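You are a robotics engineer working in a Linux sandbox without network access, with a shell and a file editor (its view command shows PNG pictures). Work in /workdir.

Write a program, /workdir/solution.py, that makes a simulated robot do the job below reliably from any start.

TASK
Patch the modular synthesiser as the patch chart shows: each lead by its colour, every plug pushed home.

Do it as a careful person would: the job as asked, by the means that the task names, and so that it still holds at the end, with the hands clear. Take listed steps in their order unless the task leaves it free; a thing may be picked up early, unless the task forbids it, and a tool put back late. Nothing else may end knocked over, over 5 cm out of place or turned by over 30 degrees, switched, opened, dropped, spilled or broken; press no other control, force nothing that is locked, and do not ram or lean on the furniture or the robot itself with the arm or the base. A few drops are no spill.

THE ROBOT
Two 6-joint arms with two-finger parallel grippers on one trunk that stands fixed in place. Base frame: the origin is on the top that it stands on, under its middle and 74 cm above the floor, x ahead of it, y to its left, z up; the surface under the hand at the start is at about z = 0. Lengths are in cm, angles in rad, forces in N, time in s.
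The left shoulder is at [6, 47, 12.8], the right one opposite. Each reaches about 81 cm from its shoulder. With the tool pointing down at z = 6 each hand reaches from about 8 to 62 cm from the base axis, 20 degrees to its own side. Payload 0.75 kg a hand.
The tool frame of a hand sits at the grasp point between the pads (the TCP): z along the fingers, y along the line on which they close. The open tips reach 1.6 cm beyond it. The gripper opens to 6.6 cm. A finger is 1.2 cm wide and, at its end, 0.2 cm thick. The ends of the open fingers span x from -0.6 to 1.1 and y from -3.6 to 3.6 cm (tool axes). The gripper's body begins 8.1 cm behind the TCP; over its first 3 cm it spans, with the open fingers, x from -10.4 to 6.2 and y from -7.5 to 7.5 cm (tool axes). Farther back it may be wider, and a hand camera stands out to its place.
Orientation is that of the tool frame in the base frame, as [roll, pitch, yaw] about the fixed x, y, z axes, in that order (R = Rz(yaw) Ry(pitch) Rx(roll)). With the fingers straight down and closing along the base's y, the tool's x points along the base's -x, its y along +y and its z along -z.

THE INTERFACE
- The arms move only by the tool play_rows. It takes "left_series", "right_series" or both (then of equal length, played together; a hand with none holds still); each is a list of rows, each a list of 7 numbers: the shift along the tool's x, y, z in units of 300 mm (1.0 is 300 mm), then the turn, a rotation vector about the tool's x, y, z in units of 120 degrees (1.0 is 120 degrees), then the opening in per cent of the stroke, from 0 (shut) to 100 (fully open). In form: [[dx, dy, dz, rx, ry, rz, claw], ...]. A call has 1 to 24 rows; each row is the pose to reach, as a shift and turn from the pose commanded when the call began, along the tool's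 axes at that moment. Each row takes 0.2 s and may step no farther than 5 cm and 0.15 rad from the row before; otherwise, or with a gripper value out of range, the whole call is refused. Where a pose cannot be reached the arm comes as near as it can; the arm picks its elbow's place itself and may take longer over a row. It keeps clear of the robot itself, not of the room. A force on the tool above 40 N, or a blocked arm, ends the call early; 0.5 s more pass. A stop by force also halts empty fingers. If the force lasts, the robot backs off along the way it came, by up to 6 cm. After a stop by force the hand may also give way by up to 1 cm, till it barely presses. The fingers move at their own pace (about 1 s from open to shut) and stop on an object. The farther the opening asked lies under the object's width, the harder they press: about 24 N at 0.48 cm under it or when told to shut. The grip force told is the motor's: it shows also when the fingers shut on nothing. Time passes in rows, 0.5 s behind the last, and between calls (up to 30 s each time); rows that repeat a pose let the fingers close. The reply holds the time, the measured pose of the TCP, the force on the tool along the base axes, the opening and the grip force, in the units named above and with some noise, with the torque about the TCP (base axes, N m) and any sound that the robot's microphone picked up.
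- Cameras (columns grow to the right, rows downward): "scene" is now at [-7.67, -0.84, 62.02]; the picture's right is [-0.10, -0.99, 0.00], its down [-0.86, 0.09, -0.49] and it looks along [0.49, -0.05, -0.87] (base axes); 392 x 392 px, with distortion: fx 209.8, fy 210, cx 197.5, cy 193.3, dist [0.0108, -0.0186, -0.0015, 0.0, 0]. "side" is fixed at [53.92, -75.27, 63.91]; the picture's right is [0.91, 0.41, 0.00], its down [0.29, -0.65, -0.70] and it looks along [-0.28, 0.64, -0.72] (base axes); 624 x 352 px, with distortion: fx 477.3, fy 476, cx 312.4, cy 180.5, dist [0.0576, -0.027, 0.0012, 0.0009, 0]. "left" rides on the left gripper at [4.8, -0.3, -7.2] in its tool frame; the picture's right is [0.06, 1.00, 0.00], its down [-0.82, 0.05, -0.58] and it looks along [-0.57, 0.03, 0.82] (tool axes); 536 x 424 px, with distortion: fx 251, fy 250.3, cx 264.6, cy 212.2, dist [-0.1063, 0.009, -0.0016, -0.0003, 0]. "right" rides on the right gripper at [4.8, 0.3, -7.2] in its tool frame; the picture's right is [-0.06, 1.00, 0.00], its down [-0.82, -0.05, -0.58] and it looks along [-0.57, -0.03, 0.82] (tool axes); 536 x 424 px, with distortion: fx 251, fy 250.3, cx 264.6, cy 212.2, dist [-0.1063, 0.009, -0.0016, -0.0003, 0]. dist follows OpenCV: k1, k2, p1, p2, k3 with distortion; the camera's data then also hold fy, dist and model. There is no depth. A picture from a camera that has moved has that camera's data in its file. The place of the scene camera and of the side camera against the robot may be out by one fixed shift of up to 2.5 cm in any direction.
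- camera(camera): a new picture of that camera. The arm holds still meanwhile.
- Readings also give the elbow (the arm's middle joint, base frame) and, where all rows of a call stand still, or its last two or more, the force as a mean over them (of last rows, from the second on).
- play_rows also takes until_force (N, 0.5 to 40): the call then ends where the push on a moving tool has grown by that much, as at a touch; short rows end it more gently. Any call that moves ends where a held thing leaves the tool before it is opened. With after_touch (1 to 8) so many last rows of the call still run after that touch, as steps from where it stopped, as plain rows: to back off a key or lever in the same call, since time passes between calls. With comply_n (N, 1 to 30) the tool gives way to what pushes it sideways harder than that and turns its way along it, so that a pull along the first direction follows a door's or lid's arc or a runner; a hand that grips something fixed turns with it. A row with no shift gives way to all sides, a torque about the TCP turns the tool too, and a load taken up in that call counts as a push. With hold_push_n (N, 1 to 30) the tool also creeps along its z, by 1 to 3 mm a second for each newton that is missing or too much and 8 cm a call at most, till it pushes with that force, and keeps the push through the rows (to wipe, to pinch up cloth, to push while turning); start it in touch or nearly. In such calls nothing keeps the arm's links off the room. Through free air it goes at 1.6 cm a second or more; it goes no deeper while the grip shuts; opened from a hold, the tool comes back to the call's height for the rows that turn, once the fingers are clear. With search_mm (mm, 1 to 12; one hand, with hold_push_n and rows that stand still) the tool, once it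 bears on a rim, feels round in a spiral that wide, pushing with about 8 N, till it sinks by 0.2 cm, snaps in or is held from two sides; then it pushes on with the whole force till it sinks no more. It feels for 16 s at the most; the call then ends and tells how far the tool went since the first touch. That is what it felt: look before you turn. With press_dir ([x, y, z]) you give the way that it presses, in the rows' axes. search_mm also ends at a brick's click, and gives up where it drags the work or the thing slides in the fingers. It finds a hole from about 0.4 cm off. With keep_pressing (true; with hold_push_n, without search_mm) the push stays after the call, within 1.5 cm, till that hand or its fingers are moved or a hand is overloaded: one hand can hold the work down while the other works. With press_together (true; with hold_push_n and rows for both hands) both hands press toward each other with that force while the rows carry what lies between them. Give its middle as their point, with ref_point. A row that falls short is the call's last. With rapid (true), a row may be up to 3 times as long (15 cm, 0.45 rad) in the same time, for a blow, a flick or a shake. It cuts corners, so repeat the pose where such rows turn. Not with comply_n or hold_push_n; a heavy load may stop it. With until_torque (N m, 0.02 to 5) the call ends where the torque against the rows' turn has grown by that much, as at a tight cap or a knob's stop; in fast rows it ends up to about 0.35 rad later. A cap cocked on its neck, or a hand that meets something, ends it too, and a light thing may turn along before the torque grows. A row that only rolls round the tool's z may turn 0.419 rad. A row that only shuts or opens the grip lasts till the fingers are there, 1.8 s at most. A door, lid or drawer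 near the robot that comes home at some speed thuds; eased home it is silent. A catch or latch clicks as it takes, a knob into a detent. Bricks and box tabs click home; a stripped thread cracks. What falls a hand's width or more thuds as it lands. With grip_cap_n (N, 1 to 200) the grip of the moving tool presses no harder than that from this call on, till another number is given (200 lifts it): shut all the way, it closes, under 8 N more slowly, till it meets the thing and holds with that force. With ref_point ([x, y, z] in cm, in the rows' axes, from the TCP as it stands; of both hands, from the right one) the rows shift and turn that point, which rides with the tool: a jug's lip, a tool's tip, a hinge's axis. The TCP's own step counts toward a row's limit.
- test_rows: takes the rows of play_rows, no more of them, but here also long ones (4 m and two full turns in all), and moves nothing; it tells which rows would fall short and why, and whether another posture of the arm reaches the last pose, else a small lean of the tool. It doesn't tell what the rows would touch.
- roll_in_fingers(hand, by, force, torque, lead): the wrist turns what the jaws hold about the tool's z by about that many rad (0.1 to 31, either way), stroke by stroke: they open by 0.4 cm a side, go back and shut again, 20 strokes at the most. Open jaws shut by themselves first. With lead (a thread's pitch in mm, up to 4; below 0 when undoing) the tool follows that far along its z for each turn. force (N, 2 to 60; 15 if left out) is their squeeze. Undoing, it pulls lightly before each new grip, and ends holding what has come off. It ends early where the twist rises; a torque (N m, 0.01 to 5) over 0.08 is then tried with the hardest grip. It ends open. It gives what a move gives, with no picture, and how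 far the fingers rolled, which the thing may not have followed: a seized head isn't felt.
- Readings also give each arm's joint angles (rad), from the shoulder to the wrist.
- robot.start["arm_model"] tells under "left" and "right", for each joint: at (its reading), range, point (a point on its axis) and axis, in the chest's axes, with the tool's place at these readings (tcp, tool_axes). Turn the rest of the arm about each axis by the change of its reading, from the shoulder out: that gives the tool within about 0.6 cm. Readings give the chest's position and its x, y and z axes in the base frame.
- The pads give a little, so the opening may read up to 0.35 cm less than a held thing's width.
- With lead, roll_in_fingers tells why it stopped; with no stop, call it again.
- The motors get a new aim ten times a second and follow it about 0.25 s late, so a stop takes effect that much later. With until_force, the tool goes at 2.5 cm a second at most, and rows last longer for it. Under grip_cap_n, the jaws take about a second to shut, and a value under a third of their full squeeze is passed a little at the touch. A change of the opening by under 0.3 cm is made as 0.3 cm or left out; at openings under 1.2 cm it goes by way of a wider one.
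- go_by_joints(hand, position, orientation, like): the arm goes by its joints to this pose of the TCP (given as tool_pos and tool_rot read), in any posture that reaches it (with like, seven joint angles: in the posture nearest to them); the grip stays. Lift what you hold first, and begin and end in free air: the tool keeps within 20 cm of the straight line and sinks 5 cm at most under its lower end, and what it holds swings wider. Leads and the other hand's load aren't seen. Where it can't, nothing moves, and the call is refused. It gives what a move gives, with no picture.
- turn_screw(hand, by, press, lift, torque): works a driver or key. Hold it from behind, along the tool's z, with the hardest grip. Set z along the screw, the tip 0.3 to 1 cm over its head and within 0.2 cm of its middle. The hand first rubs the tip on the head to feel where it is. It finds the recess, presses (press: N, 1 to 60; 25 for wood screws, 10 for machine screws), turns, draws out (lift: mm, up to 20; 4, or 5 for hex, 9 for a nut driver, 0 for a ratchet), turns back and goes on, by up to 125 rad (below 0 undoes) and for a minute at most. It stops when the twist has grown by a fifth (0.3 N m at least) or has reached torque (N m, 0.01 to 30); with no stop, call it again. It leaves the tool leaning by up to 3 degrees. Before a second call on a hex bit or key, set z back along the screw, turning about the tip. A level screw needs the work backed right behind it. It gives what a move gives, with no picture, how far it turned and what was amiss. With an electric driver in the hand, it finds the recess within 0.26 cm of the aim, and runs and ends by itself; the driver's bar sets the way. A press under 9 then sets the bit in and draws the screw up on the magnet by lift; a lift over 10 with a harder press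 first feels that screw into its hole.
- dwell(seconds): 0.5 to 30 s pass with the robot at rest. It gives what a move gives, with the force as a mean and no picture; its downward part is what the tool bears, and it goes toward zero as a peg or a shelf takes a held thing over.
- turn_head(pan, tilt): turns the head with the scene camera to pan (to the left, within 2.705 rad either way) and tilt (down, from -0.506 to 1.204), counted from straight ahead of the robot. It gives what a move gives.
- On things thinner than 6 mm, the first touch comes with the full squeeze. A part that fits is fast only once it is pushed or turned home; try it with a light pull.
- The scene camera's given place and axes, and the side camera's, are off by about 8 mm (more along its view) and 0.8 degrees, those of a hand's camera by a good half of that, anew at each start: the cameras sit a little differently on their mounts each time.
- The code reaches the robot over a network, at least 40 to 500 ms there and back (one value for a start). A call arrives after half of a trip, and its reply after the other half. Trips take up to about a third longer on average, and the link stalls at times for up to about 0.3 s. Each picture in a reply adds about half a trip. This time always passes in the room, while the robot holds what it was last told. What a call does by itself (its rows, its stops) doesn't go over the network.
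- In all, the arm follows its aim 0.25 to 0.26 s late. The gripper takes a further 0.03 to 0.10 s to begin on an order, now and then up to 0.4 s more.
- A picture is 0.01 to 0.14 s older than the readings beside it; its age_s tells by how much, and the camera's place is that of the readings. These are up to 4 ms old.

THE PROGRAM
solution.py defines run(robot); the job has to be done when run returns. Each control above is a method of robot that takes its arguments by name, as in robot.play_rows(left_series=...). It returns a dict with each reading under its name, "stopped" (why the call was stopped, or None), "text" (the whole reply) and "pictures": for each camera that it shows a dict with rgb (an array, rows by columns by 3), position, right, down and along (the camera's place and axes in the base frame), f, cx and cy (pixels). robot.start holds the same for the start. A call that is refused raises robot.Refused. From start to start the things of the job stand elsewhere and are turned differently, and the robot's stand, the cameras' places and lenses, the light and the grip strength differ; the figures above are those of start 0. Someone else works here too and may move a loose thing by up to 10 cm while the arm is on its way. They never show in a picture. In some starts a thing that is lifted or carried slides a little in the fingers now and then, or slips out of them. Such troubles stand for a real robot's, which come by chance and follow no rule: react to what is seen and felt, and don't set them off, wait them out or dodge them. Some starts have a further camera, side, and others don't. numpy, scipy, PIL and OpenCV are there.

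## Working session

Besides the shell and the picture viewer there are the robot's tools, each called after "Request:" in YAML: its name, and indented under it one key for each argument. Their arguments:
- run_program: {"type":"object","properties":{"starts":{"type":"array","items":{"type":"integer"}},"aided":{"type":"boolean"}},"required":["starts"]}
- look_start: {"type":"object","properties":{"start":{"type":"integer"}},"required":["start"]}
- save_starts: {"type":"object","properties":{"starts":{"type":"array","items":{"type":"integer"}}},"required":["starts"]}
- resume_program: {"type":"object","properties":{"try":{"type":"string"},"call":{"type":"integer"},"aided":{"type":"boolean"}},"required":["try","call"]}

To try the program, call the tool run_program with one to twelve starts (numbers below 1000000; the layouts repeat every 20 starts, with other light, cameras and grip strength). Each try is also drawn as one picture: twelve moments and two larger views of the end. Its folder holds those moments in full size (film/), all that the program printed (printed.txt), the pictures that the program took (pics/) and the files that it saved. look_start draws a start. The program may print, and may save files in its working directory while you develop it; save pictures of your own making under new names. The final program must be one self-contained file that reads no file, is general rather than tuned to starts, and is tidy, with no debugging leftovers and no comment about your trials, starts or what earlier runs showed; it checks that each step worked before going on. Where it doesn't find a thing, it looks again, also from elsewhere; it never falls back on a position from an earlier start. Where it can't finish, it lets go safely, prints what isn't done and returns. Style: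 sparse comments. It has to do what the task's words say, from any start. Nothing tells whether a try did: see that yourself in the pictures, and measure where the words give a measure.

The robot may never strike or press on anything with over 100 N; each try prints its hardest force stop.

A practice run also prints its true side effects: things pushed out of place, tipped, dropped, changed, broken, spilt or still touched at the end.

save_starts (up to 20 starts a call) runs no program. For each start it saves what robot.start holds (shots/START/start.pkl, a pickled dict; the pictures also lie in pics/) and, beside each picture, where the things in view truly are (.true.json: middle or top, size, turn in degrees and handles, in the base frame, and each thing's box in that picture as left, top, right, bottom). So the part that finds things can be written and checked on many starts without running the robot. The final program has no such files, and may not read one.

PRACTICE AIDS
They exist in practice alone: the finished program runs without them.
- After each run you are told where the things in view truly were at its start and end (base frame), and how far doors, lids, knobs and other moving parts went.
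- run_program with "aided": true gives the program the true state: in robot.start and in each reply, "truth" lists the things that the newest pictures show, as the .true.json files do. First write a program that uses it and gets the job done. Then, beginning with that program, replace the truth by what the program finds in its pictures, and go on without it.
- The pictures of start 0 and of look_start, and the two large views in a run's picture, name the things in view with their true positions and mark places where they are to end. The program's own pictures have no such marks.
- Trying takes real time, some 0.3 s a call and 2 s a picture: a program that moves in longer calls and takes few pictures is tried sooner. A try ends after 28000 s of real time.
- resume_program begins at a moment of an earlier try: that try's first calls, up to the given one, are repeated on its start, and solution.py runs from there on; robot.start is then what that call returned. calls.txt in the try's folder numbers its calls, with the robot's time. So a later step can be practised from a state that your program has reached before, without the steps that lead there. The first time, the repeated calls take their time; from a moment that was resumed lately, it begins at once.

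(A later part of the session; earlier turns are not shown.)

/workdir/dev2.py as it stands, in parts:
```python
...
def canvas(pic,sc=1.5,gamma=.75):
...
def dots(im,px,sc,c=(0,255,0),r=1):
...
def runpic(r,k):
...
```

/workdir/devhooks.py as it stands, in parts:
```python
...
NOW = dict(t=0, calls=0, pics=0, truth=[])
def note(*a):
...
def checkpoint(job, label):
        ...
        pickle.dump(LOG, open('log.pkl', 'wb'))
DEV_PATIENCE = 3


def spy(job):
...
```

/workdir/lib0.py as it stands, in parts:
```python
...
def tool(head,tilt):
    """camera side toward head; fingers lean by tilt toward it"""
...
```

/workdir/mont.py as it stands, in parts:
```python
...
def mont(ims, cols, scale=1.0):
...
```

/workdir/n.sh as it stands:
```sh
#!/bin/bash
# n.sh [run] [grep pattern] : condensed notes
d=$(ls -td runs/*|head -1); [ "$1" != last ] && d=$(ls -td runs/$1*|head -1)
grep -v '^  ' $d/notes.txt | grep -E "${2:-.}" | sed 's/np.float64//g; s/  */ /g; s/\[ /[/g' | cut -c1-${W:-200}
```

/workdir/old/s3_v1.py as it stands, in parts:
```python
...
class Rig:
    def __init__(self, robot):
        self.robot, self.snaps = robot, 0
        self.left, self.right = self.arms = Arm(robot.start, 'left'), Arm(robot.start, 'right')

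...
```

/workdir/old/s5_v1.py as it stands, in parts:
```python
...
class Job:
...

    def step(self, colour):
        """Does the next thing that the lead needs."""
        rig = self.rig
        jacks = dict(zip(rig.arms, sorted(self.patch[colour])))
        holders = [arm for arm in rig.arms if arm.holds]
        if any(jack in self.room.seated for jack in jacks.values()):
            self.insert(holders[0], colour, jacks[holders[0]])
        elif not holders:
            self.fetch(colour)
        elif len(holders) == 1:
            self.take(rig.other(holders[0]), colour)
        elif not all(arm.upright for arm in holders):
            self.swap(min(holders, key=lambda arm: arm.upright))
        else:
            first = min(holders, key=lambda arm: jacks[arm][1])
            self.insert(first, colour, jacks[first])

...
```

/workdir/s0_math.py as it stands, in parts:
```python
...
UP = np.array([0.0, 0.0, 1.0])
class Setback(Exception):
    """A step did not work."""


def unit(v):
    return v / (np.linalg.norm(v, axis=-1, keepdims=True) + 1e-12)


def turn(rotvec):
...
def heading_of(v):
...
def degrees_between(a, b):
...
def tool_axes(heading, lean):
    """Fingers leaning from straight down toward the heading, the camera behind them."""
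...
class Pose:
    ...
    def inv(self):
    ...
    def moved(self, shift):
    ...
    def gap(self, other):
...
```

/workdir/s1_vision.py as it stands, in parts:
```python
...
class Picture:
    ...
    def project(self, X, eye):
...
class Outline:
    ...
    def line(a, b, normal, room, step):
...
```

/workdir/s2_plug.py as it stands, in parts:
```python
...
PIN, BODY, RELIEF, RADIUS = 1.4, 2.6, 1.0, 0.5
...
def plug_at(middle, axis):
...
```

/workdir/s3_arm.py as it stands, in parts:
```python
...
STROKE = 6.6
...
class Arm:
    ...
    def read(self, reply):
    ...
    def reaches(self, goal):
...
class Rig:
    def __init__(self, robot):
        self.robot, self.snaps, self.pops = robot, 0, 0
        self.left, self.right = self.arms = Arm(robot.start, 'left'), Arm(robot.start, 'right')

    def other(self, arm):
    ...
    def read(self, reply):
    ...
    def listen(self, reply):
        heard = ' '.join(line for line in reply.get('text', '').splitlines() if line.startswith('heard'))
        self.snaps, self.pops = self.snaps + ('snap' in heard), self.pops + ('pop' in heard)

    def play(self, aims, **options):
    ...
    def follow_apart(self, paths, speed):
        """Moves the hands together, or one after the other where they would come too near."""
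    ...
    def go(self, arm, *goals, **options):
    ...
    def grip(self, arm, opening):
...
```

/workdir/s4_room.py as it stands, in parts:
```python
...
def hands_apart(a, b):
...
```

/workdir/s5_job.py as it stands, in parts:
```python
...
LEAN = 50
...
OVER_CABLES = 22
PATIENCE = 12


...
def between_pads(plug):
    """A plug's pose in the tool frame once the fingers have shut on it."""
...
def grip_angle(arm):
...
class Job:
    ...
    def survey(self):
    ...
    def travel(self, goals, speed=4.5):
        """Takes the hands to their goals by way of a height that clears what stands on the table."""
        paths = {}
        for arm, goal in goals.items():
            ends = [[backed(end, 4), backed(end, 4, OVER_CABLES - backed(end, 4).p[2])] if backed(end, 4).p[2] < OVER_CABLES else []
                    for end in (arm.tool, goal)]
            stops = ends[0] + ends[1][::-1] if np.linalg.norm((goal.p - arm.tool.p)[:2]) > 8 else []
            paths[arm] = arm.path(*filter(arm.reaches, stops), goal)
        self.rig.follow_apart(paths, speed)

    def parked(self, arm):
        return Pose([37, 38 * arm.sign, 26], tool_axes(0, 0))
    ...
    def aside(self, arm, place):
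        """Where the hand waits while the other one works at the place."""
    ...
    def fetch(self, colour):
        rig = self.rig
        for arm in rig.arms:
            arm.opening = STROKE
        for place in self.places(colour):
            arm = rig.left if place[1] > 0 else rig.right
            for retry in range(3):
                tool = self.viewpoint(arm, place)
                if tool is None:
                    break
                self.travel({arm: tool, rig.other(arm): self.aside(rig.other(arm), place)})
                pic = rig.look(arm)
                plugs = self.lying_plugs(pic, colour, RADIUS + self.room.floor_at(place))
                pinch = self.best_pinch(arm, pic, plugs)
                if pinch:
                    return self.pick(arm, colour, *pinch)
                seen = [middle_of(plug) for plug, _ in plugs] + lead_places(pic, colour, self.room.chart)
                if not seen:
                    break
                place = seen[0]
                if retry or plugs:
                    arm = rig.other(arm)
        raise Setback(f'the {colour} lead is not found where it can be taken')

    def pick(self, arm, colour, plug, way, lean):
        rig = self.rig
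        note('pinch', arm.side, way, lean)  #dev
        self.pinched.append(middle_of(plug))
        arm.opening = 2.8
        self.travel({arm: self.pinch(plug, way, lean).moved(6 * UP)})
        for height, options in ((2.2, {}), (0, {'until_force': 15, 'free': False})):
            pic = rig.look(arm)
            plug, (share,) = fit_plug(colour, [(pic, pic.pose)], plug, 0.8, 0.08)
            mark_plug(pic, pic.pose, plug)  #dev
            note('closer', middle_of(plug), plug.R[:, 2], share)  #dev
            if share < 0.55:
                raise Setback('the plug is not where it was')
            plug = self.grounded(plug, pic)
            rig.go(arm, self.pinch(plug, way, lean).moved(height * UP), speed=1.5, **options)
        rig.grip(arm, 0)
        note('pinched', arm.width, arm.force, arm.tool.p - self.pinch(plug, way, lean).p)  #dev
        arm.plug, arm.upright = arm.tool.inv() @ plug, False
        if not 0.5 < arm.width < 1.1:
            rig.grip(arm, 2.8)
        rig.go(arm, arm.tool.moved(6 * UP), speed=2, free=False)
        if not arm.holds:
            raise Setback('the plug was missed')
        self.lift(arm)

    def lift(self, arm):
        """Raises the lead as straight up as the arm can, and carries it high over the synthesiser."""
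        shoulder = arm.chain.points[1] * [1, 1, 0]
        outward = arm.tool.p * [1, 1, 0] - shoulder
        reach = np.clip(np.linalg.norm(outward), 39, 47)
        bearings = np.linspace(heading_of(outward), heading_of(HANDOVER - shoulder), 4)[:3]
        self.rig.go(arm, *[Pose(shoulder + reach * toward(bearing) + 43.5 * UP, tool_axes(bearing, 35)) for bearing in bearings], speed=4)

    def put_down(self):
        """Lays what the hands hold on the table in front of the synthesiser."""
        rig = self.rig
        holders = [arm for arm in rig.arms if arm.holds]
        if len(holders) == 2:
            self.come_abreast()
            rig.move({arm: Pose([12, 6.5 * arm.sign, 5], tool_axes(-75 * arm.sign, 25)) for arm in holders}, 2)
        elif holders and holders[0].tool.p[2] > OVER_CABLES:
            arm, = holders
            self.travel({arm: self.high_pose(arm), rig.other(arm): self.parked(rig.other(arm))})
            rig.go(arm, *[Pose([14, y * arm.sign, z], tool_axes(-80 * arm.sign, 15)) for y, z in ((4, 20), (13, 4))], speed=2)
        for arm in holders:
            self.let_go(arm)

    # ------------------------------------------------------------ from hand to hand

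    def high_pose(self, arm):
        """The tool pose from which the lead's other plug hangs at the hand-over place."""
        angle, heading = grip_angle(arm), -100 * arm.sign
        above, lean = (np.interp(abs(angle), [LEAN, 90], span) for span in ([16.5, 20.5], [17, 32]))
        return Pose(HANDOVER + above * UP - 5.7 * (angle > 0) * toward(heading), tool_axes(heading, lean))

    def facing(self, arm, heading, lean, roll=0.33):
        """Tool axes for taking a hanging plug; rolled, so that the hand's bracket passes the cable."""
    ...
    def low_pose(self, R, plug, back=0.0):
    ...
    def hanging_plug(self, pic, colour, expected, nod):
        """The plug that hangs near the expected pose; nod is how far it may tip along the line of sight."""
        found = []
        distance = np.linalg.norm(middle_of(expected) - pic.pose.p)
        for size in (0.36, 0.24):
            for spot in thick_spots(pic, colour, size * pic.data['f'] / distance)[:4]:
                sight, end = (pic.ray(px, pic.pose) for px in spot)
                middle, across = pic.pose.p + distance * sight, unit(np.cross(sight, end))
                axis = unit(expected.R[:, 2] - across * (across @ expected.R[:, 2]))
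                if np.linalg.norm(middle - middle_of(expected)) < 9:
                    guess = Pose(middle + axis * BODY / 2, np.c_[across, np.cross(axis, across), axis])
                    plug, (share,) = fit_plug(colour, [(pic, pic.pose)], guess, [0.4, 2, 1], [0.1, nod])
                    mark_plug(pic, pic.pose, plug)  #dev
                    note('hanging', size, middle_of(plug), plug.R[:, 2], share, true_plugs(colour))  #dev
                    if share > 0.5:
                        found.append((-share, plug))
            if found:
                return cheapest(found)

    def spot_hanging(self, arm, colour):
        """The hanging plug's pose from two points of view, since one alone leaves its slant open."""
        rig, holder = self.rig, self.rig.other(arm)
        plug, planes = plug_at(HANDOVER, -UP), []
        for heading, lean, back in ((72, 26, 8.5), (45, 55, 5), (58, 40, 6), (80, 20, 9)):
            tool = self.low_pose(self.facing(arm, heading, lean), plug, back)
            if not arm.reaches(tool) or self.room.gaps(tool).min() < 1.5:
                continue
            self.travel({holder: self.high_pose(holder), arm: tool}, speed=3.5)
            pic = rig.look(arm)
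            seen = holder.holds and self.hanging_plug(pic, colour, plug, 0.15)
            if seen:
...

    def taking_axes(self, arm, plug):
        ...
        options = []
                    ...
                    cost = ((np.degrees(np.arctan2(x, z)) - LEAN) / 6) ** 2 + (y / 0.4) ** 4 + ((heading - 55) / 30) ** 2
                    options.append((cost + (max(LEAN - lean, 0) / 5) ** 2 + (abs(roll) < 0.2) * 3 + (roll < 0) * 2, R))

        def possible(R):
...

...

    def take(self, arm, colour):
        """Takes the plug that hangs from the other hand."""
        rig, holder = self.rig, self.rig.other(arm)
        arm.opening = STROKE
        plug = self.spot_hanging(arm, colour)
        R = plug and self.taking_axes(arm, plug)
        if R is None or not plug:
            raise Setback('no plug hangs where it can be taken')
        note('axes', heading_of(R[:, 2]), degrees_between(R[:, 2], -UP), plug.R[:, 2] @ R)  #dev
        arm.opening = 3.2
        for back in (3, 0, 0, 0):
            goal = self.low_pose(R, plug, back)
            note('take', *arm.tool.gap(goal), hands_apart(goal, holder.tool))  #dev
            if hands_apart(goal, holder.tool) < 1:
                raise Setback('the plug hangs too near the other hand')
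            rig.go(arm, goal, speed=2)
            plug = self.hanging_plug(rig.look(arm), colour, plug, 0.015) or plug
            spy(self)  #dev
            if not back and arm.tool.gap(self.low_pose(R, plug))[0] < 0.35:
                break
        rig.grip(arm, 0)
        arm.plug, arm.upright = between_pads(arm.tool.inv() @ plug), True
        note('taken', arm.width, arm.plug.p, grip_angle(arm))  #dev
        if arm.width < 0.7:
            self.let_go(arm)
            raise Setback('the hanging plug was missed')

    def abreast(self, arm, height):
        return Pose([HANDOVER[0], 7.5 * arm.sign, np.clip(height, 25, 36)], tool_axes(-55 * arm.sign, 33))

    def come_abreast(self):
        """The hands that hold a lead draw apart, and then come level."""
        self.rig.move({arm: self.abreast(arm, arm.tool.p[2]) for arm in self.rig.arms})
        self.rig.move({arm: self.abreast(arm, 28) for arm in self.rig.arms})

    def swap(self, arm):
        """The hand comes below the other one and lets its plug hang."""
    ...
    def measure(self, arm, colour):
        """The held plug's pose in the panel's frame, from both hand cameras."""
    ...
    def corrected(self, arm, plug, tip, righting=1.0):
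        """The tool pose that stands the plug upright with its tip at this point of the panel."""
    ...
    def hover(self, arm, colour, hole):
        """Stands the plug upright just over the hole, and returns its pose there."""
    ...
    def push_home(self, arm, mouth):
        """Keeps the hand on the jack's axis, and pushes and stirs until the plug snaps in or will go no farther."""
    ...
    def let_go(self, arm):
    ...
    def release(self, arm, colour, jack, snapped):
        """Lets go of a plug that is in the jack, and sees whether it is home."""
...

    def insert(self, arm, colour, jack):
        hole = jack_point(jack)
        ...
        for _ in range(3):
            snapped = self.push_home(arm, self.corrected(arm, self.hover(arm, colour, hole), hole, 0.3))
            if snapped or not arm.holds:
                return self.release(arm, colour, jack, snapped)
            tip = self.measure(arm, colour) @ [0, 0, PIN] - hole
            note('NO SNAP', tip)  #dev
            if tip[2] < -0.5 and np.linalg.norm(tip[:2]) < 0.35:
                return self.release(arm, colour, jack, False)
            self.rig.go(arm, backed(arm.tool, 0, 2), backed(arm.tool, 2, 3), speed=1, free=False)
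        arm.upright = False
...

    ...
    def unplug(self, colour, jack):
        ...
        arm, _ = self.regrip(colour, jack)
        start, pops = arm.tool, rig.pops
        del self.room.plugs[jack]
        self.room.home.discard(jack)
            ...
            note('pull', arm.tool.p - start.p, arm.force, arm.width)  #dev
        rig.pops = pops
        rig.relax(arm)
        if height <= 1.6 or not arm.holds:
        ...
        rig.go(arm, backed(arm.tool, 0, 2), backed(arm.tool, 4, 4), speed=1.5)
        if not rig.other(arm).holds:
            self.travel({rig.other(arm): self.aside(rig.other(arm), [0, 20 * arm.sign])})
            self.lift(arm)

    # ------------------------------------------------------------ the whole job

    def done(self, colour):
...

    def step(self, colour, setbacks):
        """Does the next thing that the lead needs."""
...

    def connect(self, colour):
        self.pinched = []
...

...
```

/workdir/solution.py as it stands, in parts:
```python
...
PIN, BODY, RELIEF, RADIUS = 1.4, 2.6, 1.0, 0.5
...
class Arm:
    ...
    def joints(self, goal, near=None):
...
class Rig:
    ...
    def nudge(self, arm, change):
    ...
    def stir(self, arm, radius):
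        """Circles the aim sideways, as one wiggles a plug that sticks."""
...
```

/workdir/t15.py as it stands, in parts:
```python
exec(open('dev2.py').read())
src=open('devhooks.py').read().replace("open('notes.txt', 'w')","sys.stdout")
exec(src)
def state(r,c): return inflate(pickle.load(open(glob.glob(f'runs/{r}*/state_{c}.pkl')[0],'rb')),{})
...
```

```bash
cd /workdir && W=190 ./n.sh last; ls $(ls -td runs/*|head -1)/pics | grep png | tr '\n' ' '
```

```text
[32 p1] hanging 0.36 [15.91 1.1 22.34] [0.59 -0.04 -0.81] 0.32 [([18.8, -0.9, 19.0], 14), ([20.5, -6.7, 36.7], 37)]
[32 p1] hanging 0.24 [15.82 1.53 22.46] [0.57 0. -0.82] 0.36 [([18.8, -0.9, 19.0], 14), ([20.5, -6.7, 36.7], 37)]
[32 p1] hanging 0.24 [15.26 1.62 23.29] [0.48 0.02 -0.88] 0.3 [([18.8, -0.9, 19.0], 14), ([20.5, -6.7, 36.7], 37)]
[34 p2] hanging 0.36 [17.5 -1.92 19.72] [-0.13 -0.16 -0.98] 0.78 [([19.0, -1.0, 19.7], 13), ([20.2, -7.0, 37.5], 37)]
[34 p2] hanging 0.36 [13.14 -3.59 18.1 ] [0.38 -0.88 -0.28] 0.7 [([19.0, -1.0, 19.7], 13), ([20.2, -7.0, 37.5], 37)]
[36 p3] hanging 0.36 [17.65 -2. 20.08] [-0.1 -0.18 -0.98] 0.78 [([19.0, -1.0, 19.7], 13), ([20.4, -6.6, 36.5], 38)]
[36 p3] hanging 0.36 [12.64 -3.46 19.93] [0.62 -0.18 -0.76] 0.32 [([19.0, -1.0, 19.7], 13), ([20.4, -6.6, 36.5], 38)]
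[36 p3] hanging 0.36 [12.45 -2.82 20.18] [0.6 -0.16 -0.78] 0.26 [([19.0, -1.0, 19.7], 13), ([20.4, -6.6, 36.5], 38)]
[36 p3] hanging 0.36 [17.63 -1.96 20.1 ] [-0.12 -0.16 -0.98] 0.8 [([19.0, -1.0, 19.7], 13), ([20.4, -6.6, 36.5], 38)]
[36 p3] hanging 0.36 [12.68 -3.57 19.89] [0.62 -0.19 -0.76] 0.3 [([19.0, -1.0, 19.7], 13), ([20.4, -6.6, 36.5], 38)]
[36 p3] hanging 0.36 [12.13 -1.8 20.5 ] [0.54 -0.12 -0.83] 0.34 [([19.0, -1.0, 19.7], 13), ([20.4, -6.6, 36.5], 38)]
[36 p3] axes -68.72 55.3 [0.75 0.14 0.64]
[36 p3] take 2.73 0.7 8.41
[38 p4] hanging 0.36 [17.8 -1.87 20.75] [-0.11 -0.15 -0.98] 0.9 [([19.0, -1.0, 19.7], 13), ([20.4, -6.6, 36.5], 38)]
[38 p4] hanging 0.36 [13.84 -2.86 19.27] [0.65 -0.2 -0.73] 0.32 [([19.0, -1.0, 19.7], 13), ([20.4, -6.6, 36.5], 38)]
[41 p7] take 3.13 0.01 5.69
[43 p8] hanging 0.36 [17.85 -1.71 19.84] [-0.11 -0.16 -0.98] 0.78 [([19.0, -0.9, 18.7], 14), ([20.4, -6.6, 36.5], 38)]
[46 p11] take 1.02 0.0 6.02
[48 p12] hanging 0.36 [17.76 -1.62 19.8 ] [-0.11 -0.16 -0.98] 0.86 [([19.0, -0.9, 18.7], 14), ([20.4, -6.7, 36.5], 38)]
[48 p12] hanging 0.36 [15.33 -4.39 19.17] [0.63 -0.19 -0.76] 0.26 [([19.0, -0.9, 18.7], 14), ([20.4, -6.7, 36.5], 38)]
[52 p15] taken 0.81 [1.52 0. 1.66] 48.92
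[55 p18] t 65.3 real time 33.51 cpu 1.25
040_left.png 043_left.png 045_left.png 047_left.png 049_side.png 050_scene.png 051_right.png 053_left.png 054_side.png 055_scene.png 056_right.png 058_left.png 059_side.png 060_scene.png 061_right.png 063_side.png 064_scene.png 065_right.png 
```

```bash
cd /workdir && python3 show.py 021 4 0.9 1-4 8 12 9 10 11 16 17 18
```

```text
(no output)
```

View /workdir/v/a.png

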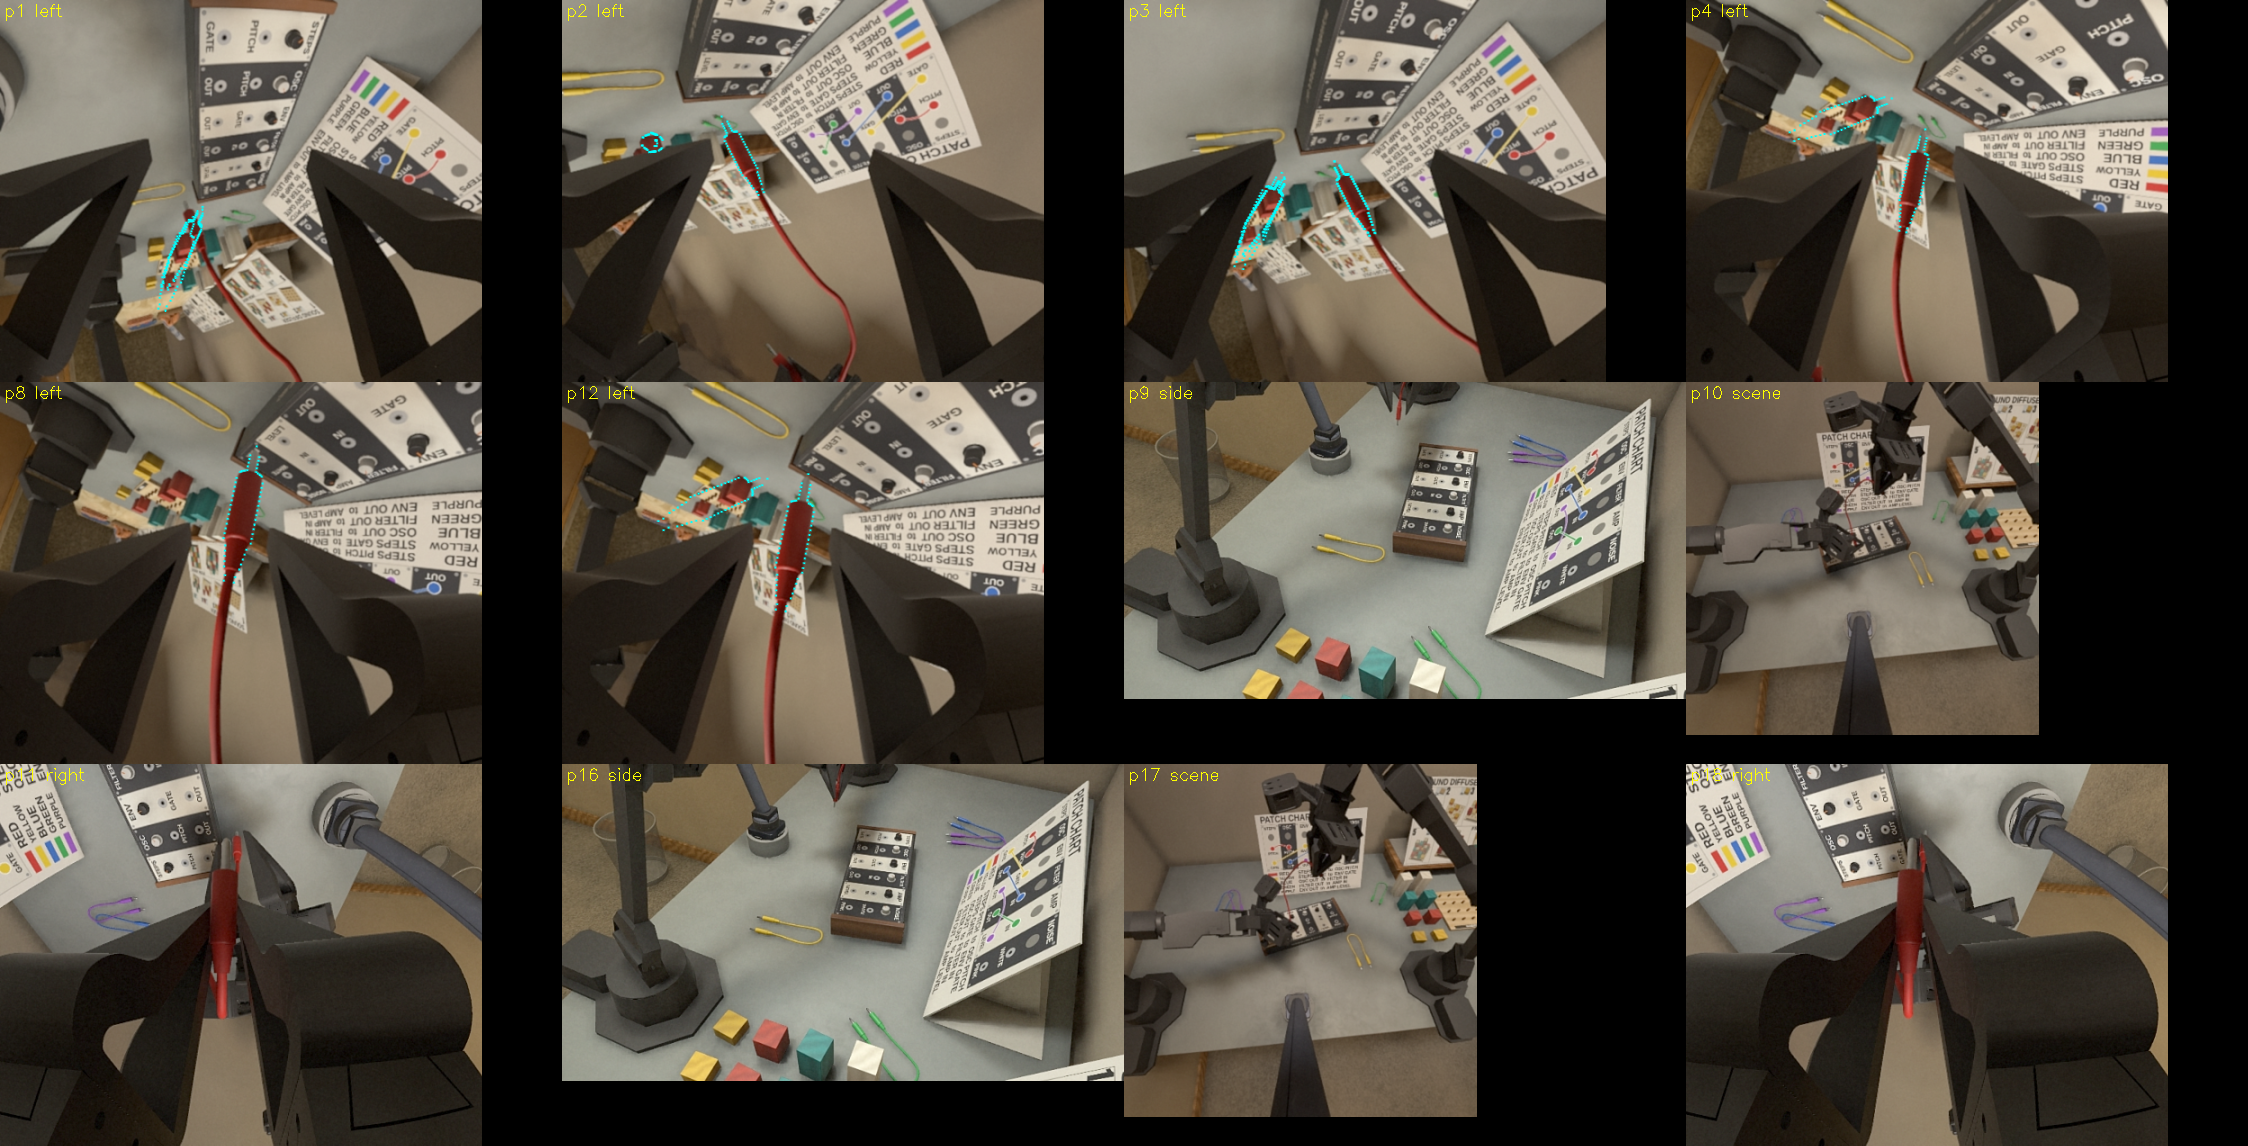

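```bash
cd /workdir && cat > t18.py <<'EOF'
exec(open('t15.py').read().split("if __name__")[0])
def cable_between(a,b,la,lb):
    t=np.linspace(0,1,20)[:,None]
    P=[a@[0,0,-BODY-RELIEF],a@[0,0,-BODY-RELIEF-la],b@[0,0,-BODY-RELIEF-lb],b@[0,0,-BODY-RELIEF]]
    return (1-t)**3*P[0]+3*t*(1-t)**2*P[1]+3*t*t*(1-t)*P[2]+t**3*P[3]
ims=[]
for run,c,side,col,ks,mid,ax in (('021',30,'right','red',(2,3,4,8),[17.7,-1.9,20],[-.11,-.16,-.98]),('019',30,'right','red',(13,),[17.3,-2.4,19.2],[-.11,-.16,-.98]),('019',30,'left','red',(),0,0),('019',131,'left','yellow',(42,44,49),[17.4,1.8,20.7],[-.05,.2,-.98])):
    job=state('019',c); h=getattr(job.rig,side)
    for k in ks:
        pic=runpic(run,k); im=canvas(pic,1)
        for la,lb,cc in ((10,6,(0,255,0)),(8,9,(255,255,0))):
            C=cable_between(plug_at(np.array(mid),np.array(ax)),h.tool@h.plug,la,lb); print(np.linalg.norm(np.diff(C,axis=0),axis=1).sum())
            dots(im,pic.project(C,pic.pose),1,cc,2)
        ims.append(im)
cv2.imwrite('v/a.png',mont(ims,4))
EOF
python3 t18.py
```

```text
20.817391749931748
22.502756196887837
20.817391749931748
22.502756196887837
20.817391749931748
22.502756196887837
20.817391749931748
22.502756196887837
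21.39950012425062
23.09667818856524
20.592450025028995
22.260123806669966
20.592450025028995
22.260123806669966
20.592450025028995
22.260123806669966
```

View /workdir/v/a.png

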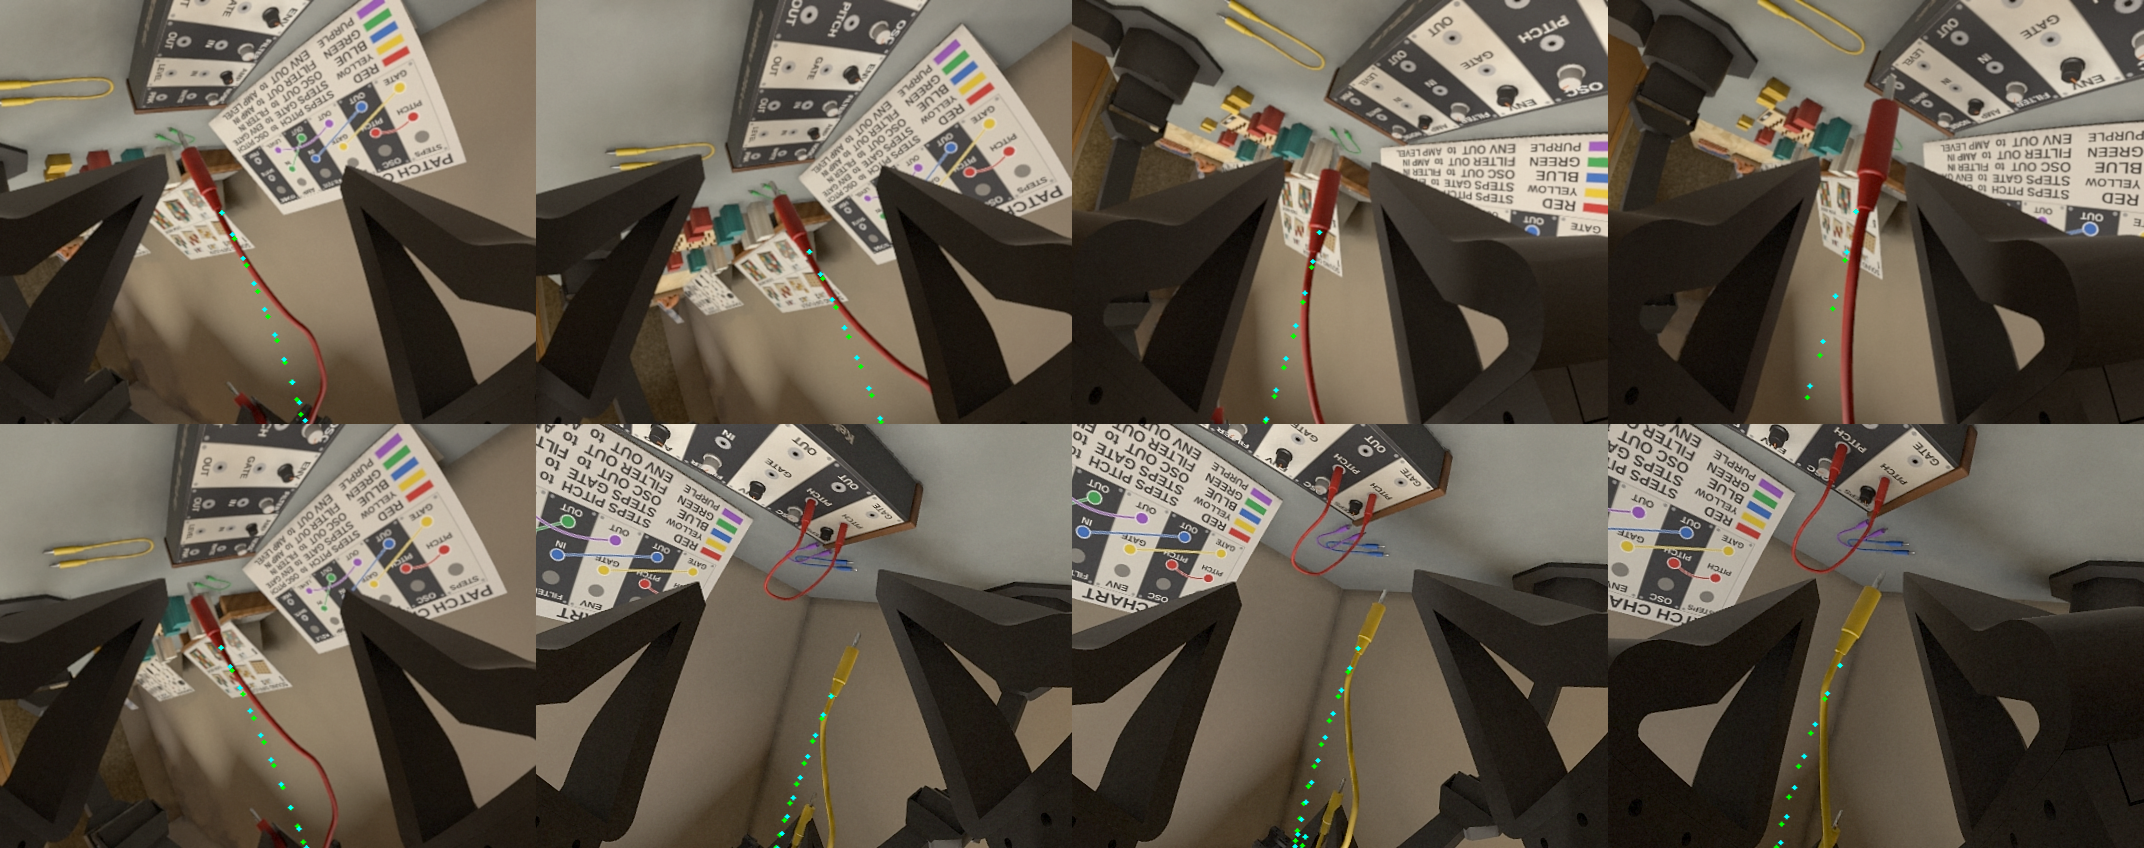

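```bash
cd /workdir && W=170 ./n.sh 019 'push|stir|HOVER|TEXT|plug \[|proud|CHECK' | head -120
```

```text
[14 p8] TEXT ["stopped in row 5 (left hand): the force on the tool changed by as much as was asked; the commanded pose now lies on the row's line, as far along as the too
[17 p8] CHECKPOINT red t 29.7
[26 p12] CHECKPOINT red t 39.5
[30 p12] CHECKPOINT red t 49.3
[49 p20] CHECKPOINT red t 69.2
[53 p20] CHECKPOINT over (0, 0) t 78.4
[55 p22] plug [0.58, 0.26] in hand [1.68 -0.07 1.19] [0.84 -0.06 0.54] face [-13.92 -1.54 5.14] axis [-0.04 -0.09] [([25.6, 9.4, 11.2], 4), ([31.7, 1.1, 12.1], 7)]
[60 p24] plug [0.56, 0.4] in hand [1.66 -0.07 1.21] [0.83 -0.06 0.55] face [-12.35 0.12 2.22] axis [0.02 0.02] [([27.4, 8.3, 8.3], 2), ([31.8, 1.2, 12.2], 7)]
[60 p24] HOVER [0.39 0.05 0.82] 1.76 angle 56.66
[65 p26] plug [0.6, 0.32] in hand [1.7 -0.08 1.22] [0.83 -0.06 0.55] face [-12.74 0.19 1.84] axis [-0. 0.] [([27.4, 8.7, 7.9], 1), ([31.8, 1.3, 12.2], 7)]
[65 p26] HOVER [-0.04 0.1 0.44] 0.34 angle 56.43
[66 p26] push [0. 0.12 0.06] [0.4 1.6 2.2] 0.81
[67 p26] push [-0.02 0.04 -0.19] [-2.8 5.2 5. ] 0.81
[68 p26] push [0.03 -0.11 -0.37] [-0.8 1.8 3.8] 0.79
[69 p26] push [0.04 -0.13 -0.54] [-0.7 -0.8 6.8] 0.79
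[70 p26] push [0.06 -0.1 -0.57] [-0.8 -0.4 9.6] 0.79
[71 p26] push [-0.01 -0.07 -0.82] [2.3 -0.9 9.7] 0.79
[72 p26] push [-0.03 -0.07 -0.87] [0.2 -0.2 12.6] 0.79
[73 p26] stir [-0.05 -0.1 -1.06] [-3.4 0.5 13.6] 0.79
[74 p26] push [-0.07 -0.05 -1.08] [-2.7 -0.6 16.7] 0.79
[75 p26] stir [0.25 -0.06 -1.45] [1.6 -3. 11.6] 0.68
[76 p26] push [0.22 -0.05 -1.48] [1.1 -2.6 14.9] 0.68
[77 p26] TEXT ['heard: snap']
[77 p26] stir [0.18 -0.03 -1.82] [2.8 -7.1 9.8] 0.66
[81 p27] proud red (0, 0) [((-0.0), 0.92)]
[81 p27] CHECKPOINT red t 108.7
[84 p27] CHECKPOINT over (1, 0) t 119.5
[86 p29] plug [0.64, 0.34] in hand [2.12 0.02 1.35] [0.8 0.05 0.59] face [-6.13 -2.92 4.6 ] axis [-0.06 -0.05] [([27.3, 8.6, 6.2], 0), ([26.0, 1.5, 10.8], 5)]
[91 p31] plug [0.84, 0.36] in hand [2.08 0.02 1.36] [0.81 0.05 0.59] face [-7.73 0.28 2.04] axis [-0.01 0. ] [([27.3, 8.6, 6.2], 0), ([28.7, 3.8, 8.2], 1)]
[91 p31] HOVER [-0.12 0.18 0.64] 0.55 angle 53.81
[92 p31] push [0.12 -0.02 0.26] [0.7 1.5 3.1] 0.79
[93 p31] push [0.06 -0.08 -0.17] [0.3 -0.5 2.4] 0.79
[94 p31] push [0.1 -0.12 -0.24] [-0.6 0.9 4.9] 0.79
[95 p31] push [0. -0.04 -0.56] [-0.2 -2. 4.9] 0.79
[96 p31] push [0.01 0. -0.68] [-0.7 -2.7 7.4] 0.79
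[97 p31] push [0.05 0. -1. ] [-0.2 -3. 8.4] 0.79
[98 p31] push [0.02 0.03 -1.07] [-1. -3.1 11. ] 0.77
[99 p31] push [0. 0.08 -1.1 ] [-1.7 -1.5 15.7] 0.77
[100 p31] stir [0.13 0.03 -1.31] [2. -1.3 9.5] 0.62
[101 p31] push [0.11 0.04 -1.32] [2.5 -2.9 13.7] 0.62
[102 p31] stir [0.17 0.07 -1.39] [3.4 -0.8 12.7] 0.59
[103 p31] push [0.17 0.06 -1.4 ] [4.3 3.6 14.9] 0.59
[104 p31] TEXT ['heard: snap']
[104 p31] stir [0.18 0.04 -1.8 ] [5.7 4.1 11.9] 0.59
[108 p32] proud red (1, 0) [((-0.01), 0.94)]
[108 p32] CHECKPOINT red t 145.5
[115 p35] TEXT ["stopped in row 5 (right hand): the force on the tool changed by as much as was asked; the commanded pose now lies on the row's line, as far along as the 
[118 p35] CHECKPOINT yellow t 167.9
[127 p39] CHECKPOINT yellow t 178.4
[131 p39] CHECKPOINT yellow t 188.2
[139 p43] CHECKPOINT yellow t 196.1
[143 p45] CHECKPOINT yellow t 200.1
[156 p51] CHECKPOINT yellow t 213.1
[160 p51] CHECKPOINT over (2, 0) t 222.2
[162 p53] plug [0.78, 0.6] in hand [1.96 -0.02 1.58] [0.79 0.01 0.61] face [-1.38 -2.9 4.45] axis [-0.02 -0.02] [([27.1, -3.1, 10.6], 1), ([34.2, 6.6, 13.6], 26)]
[167 p55] plug [0.54, 0.42] in hand [2.03 -0.02 1.65] [0.79 0.01 0.61] face [-2.65 0.15 1.96] axis [0. -0.01] [([29.7, -1.2, 8.1], 2), ([34.2, 6.5, 13.6], 26)]
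[167 p55] HOVER [-0.11 0.04 0.56] 0.34 angle 52.24
[168 p55] push [0.02 0.04 0.25] [-0.1 1.5 3.2] 0.79
[169 p55] push [0.13 -0.1 -0.05] [-0.1 1.4 2.9] 0.79
[170 p55] push [-0.01 -0.08 -0.36] [-1.1 -1.2 4.8] 0.79
[171 p55] push [-0.07 -0.02 -0.57] [-1.9 -2.3 6.8] 0.79
[172 p55] push [0.23 0.07 -0.69] [-2.6 -0.7 9.4] 0.79
[173 p55] push [0.11 0.03 -0.98] [0.8 -3.4 9.7] 0.81
[174 p55] push [0.11 0.04 -0.99] [-0.6 -6.8 12.9] 0.81
[175 p55] stir [-0.1 -0.11 -1.2 ] [-0.5 -5.2 10.5] 0.84
[176 p55] push [-0.03 0.03 -1.35] [-1.7 -8.7 14.2] 0.84
[177 p55] TEXT ['heard: snap']
[177 p55] push [-0. 0.01 -1.77] [-1. -4.7 11.5] 0.86
[181 p56] proud yellow (2, 0) [((-0.0), 1.0)]
[181 p56] CHECKPOINT yellow t 242.7
[183 p56] CHECKPOINT over (0, 1) t 249.9
[185 p58] plug [0.6, 0.36] in hand [1.14 0.02 2.64] [0.42 0.01 0.91] face [-13.42 -4.1 4.76] axis [0.17 0.43] [([29.7, -1.2, 6.1], 1), ([22.6, 8.4, 10.8], 23)]
[185 p58] CHECKPOINT yellow t 249.9
[187 p58] CHECKPOINT over (2, 0) t 257.7
[189 p60] proud yellow (2, 0) [((-0.01), 0.96), ((-0.03), 0.78)]
[192 p62] proud yellow (2, 0) [((-0.02), 0.98), ((-0.04), 0.68)]
[201 p62] TEXT ['heard: pop']
[203 p62] CHECKPOINT yellow t 274.3
[207 p62] CHECKPOINT yellow t 284.0
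```

```bash
cd /workdir && python3 - <<'EOF'
s=open('s5_job.py').read()
def rep(a,b,n=1):
    global s
    assert s.count(a)>=1,a
    s=s.replace(a,b)
def block(a,b,new):
    global s
    i=s.index(a); j=s.index(b,i) if b else len(s)
    s=s[:i]+new+s[j:]
rep("PATIENCE = 12\n","ROUNDS, PATIENCE = 3, 9\n")
rep('''        for arm, goal in goals.items():
            ends =''','''        for arm, goal in goals.items():
            if (np.array(arm.tool.gap(goal)) < [1.5, 0.08]).all() and arm.opening <= arm.width + 0.5:
                continue
            ends =''')
rep('''        self.rig.follow_apart(paths, speed)

    def parked''','''        if paths:
            self.rig.follow_apart(paths, speed)

    def parked''')
rep("raise Setback(f'the {colour} lead is not found where it can be taken')","raise DeadEnd(f'the {colour} lead is not found where it can be taken')")
rep('''            raise Setback('the plug was missed')
        self.lift(arm)
''','''            raise Setback('the plug was missed')
''')
rep('''        shoulder = arm.chain.points[1] * [1, 1, 0]
''','''        self.travel({self.rig.other(arm): self.aside(self.rig.other(arm), arm.tool.p)})
        shoulder = arm.chain.points[1] * [1, 1, 0]
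''')
block("    def put_down(self):","    # ------------------------------------------------------------ from hand to hand",'''    def put_down(self):
        """Lays what the hands hold on the table in front of the synthesiser."""
        rig = self.rig
        if all(arm.holds for arm in rig.arms):
            self.swap(rig.left)
        for arm in rig.arms:
            if arm.holds and arm.tool.p[2] > OVER_CABLES:
                self.travel({arm: self.high_pose(arm), rig.other(arm): self.parked(rig.other(arm))})
                rig.go(arm, *[Pose([14, y * arm.sign, z], tool_axes(-80 * arm.sign, 15)) for y, z in ((4, 20), (13, 4))], speed=2)
            if arm.holds:
                self.let_go(arm)

''')
rep('''                    if share > 0.5:
                        found.append((-share, plug))
''','''                    if share > 0.5 and abs(plug.R[:, 2] @ sight) < 0.85:
                        found.append((0.04 * np.linalg.norm(plug.p - expected.p) - share, plug))
''')
rep('''        for heading, lean, back in ((72, 26, 8.5), (45, 55, 5), (58, 40, 6), (80, 20, 9)):
            tool = self.low_pose(self.facing(arm, heading, lean), plug, back)
''','''        for heading, lean, back, up in ((72, 26, 8.5, 3), (45, 55, 5, 0), (58, 40, 6, 3), (80, 20, 9, -1)):
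            tool = self.low_pose(self.facing(arm, heading, lean), plug, back).moved(up * UP)
''')
block("    def take(self","    def abreast(",'''    def take(self, arm, colour):
        """Takes the plug that hangs from the other hand."""
        rig, holder = self.rig, self.rig.other(arm)
        arm.opening = STROKE
        if holder.tool.p[2] < 33:
            self.lift(holder)
        plug = self.spot_hanging(arm, colour)
        R = plug and self.taking_axes(arm, plug)
        if R is None:
            raise Setback('no plug hangs where it can be taken')
        note('axes', heading_of(R[:, 2]), degrees_between(R[:, 2], -UP), plug.R[:, 2] @ R)  #dev
        arm.opening = 3.2
        for look, back in enumerate((3, 0, 0, 0)):
            goal = self.low_pose(R, plug, back)
            note('take', *arm.tool.gap(goal), hands_apart(goal, holder.tool))  #dev
            if hands_apart(goal, holder.tool) < 1 or not holder.holds:
                raise Setback('the hanging plug has got away')
            rig.go(arm, goal, speed=2)
            plug = self.hanging_plug(rig.look(arm), colour, plug, 0.015) or plug
            spy(self)  #dev
            if not back and arm.tool.gap(self.low_pose(R, plug))[0] < 0.35:
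                break
            # A plug that gives way is pushed along by its cable: lean the hand back from it.
            leaning = turn(-0.11 * R[:, 1]) @ R
            if look == 1 and (self.low_pose(R, plug).p - goal.p) @ R[:, 2] > 0.45 and arm.reaches(self.low_pose(leaning, plug)):
                note('leaning back')  #dev
                R = leaning
        rig.grip(arm, 0)
        arm.plug, arm.upright = between_pads(arm.tool.inv() @ plug), True
        note('taken', arm.width, arm.plug.p, grip_angle(arm))  #dev
        if arm.width < 0.7:
            self.let_go(arm)
            raise Setback('the hanging plug was missed')

''')
rep('''                    options.append((cost + (max(LEAN - lean, 0) / 5) ** 2 + (abs(roll) < 0.2) * 3 + (roll < 0) * 2, R))
''','''                    if cost < 14:
                        options.append((cost + (max(LEAN - lean, 0) / 5) ** 2 + (abs(roll) < 0.2) * 3 + (roll < 0) * 2, R))
''')
rep('''            snapped = self.push_home(arm, self.corrected(arm, self.hover(arm, colour, hole), hole, 0.3))
''','''            snapped = self.push_home(arm, self.corrected(arm, self.hover(arm, colour, hole), hole, 0.3))
''')
rep('''        start, pops = arm.tool, rig.pops
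''','''        start = arm.tool
''')
rep('''        rig.pops = pops
''','')
block("        if not rig.other(arm).holds:\n            self.travel","\n    # ------------------------------------------------------------ the whole job","")
rep("def step(self, colour, setbacks)","def step(self, colour)")
block("    def connect(self",None,'''    def attempt(self, action, *args):
        """Runs the action, and returns the setback that ended it, if any."""
        try:
            action(*args)
        except (Setback, np.linalg.LinAlgError) as setback:
            print(f'Setback: {setback}.')
            note('SETBACK', setback)  #dev
            count_setback()  #dev
            return setback

    def back_off(self):
        for arm in self.rig.arms:
            if not arm.holds and arm.tool.p[2] < 12:
                self.let_go(arm)

    def start_over(self):
        """Empties the hands, clears the view and finds the synthesiser anew."""
        self.attempt(self.back_off)
        if self.attempt(self.put_down):
            for arm in self.rig.arms:
                self.attempt(self.let_go, arm)
        self.attempt(self.park)
        self.survey()
        for arm in self.rig.arms:
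            arm.panel = None

    def connect(self, colour):
        self.pinched, setbacks = [], 0
        while not self.done(colour) and setbacks < PATIENCE:
            setback = self.attempt(self.step, colour)
            if setback:
                setbacks = PATIENCE if isinstance(setback, DeadEnd) else setbacks + 1
                self.attempt(self.back_off if setbacks % 3 else self.start_over)
            checkpoint(self, colour)  #dev

    def work(self):
        for _ in range(ROUNDS):
            for colour in self.patch:
                self.connect(colour)
            self.attempt(self.inspect)
            checkpoint(self, 'inspected')  #dev
            if all(map(self.done, self.patch)):
                break
        self.attempt(self.park)
        left = [colour for colour in self.patch if not self.done(colour)]
        print(f"Not done: {', '.join(left)}." if left else 'All leads are patched.')


def run(robot):
    job = Job(robot)
    if job.attempt(job.prepare):
        print('Not done: no lead is patched.')
    else:
        job.work()
''')
open('s5_job.py','w').write(s)
s=open('s0_math.py').read()
rep('''    """A step did not work."""
''','''    """A step did not work."""


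class DeadEnd(Setback):
    """A step did not work, and is not worth repeating now."""
''')
open('s0_math.py','w').write(s)
s=open('s3_arm.py').read()
rep("self.robot, self.snaps, self.pops = robot, 0, 0","self.robot, self.snaps = robot, 0")
rep('''        heard = ' '.join(line for line in reply.get('text', '').splitlines() if line.startswith('heard'))
        self.snaps, self.pops = self.snaps + ('snap' in heard), self.pops + ('pop' in heard)
''','''        self.snaps += any(line.startswith('heard') and 'snap' in line for line in reply.get('text', '').splitlines())
''')
open('s3_arm.py','w').write(s)
s=open('devhooks.py').read()
rep("DEV_PATIENCE = 3\n",'''DEV_PATIENCE = 6


def count_setback():
    NOW['setbacks'] = NOW.get('setbacks', 0) + 1
    if NOW['setbacks'] > DEV_PATIENCE:
        raise RuntimeError('too many setbacks')
''')
open('devhooks.py','w').write(s)
EOF
grep -n "def push_home" -A 24 s5_job.py
```

```text
531:    def push_home(self, arm, mouth):
532-        """Keeps the hand on the jack's axis, and pushes and stirs until the plug snaps in or will go no farther."""
533-        rig = self.rig
534-        snaps, rest = rig.snaps, arm.force[2]
535-        depth, gain, load, stirred = mouth.p[2] - arm.tool.p[2], 1.0, 0.0, False
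536-        for _ in range(26):
537-            stirred = not stirred and gain < 0.1 and load > (4 if depth < 0.45 else 9)
538-            if depth < -0.15:
539-                onward = arm.shifting(-UP * (0.28 if np.linalg.norm((arm.tool.p - mouth.p)[:2]) < 0.13 else 0.1))
540-            else:
541-                onward = arm.shifting(-UP * (0.28 if depth < 0.2 else 0.4)) if gain > 0.12 else arm.pressing(3.5)
542-            if stirred:
543-                rig.stir(arm, 0.5)
544-            else:
545-                rig.nudge(arm, arm.joints(mouth.moved(-depth * UP)) - arm.q + onward)
546-            depth, gain, load = mouth.p[2] - arm.tool.p[2], mouth.p[2] - arm.tool.p[2] - depth, arm.force[2] - rest
547-            note('stir' if stirred else 'push', arm.tool.p - mouth.p, arm.force, arm.width)  #dev
548-            if rig.snaps > snaps or not arm.holds or depth > 2.1 or load > (11 if depth < 0.45 else 25):
549-                break
550-        rig.relax(arm)
551-        return rig.snaps > snaps
552-
553-    def let_go(self, arm):
554-        self.rig.grip(arm, 2.4)
555-        self.rig.go(arm, backed(arm.tool, 5), speed=3, free=False)
```

```bash
cd /workdir && python3 - <<'EOF'
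s=open('s5_job.py').read()
def rep(a,b,n=1):
    global s
    assert s.count(a)>=1,a
    s=s.replace(a,b)
rep('''            if stirred:
                rig.stir(arm, 0.5)
            else:
                rig.nudge(arm, arm.joints(mouth.moved(-depth * UP)) - arm.q + onward)
''','''            try:
                if stirred:
                    rig.stir(arm, 0.4)
                else:
                    rig.nudge(arm, arm.joints(mouth.moved(-depth * UP)) - arm.q + onward)
            except Setback:
                break
''')
rep('''            if snapped or not arm.holds:
                return self.release(arm, colour, jack, snapped)
            tip = self.measure(arm, colour) @ [0, 0, PIN] - hole
            note('NO SNAP', tip)  #dev
            if tip[2] < -0.5 and np.linalg.norm(tip[:2]) < 0.35:
                return self.release(arm, colour, jack, False)
''','''            if snapped or not arm.holds or not self.seen_outside(arm, colour, hole):
                return self.release(arm, colour, jack, snapped)
''')
rep('''    def insert(self, arm''','''    def seen_outside(self, arm, colour, hole):
        try:
            tip = self.measure(arm, colour) @ [0, 0, PIN] - hole
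        except Setback:
            return False
        note('NO SNAP', tip)  #dev
        return tip[2] > -0.5 or np.linalg.norm(tip[:2]) > 0.35

    def insert(self, arm''')
open('s5_job.py','w').write(s)
EOF
python3 build.py; python3 -m pyflakes solution.py 2>/dev/null | head
```

```text
1611 lines
```

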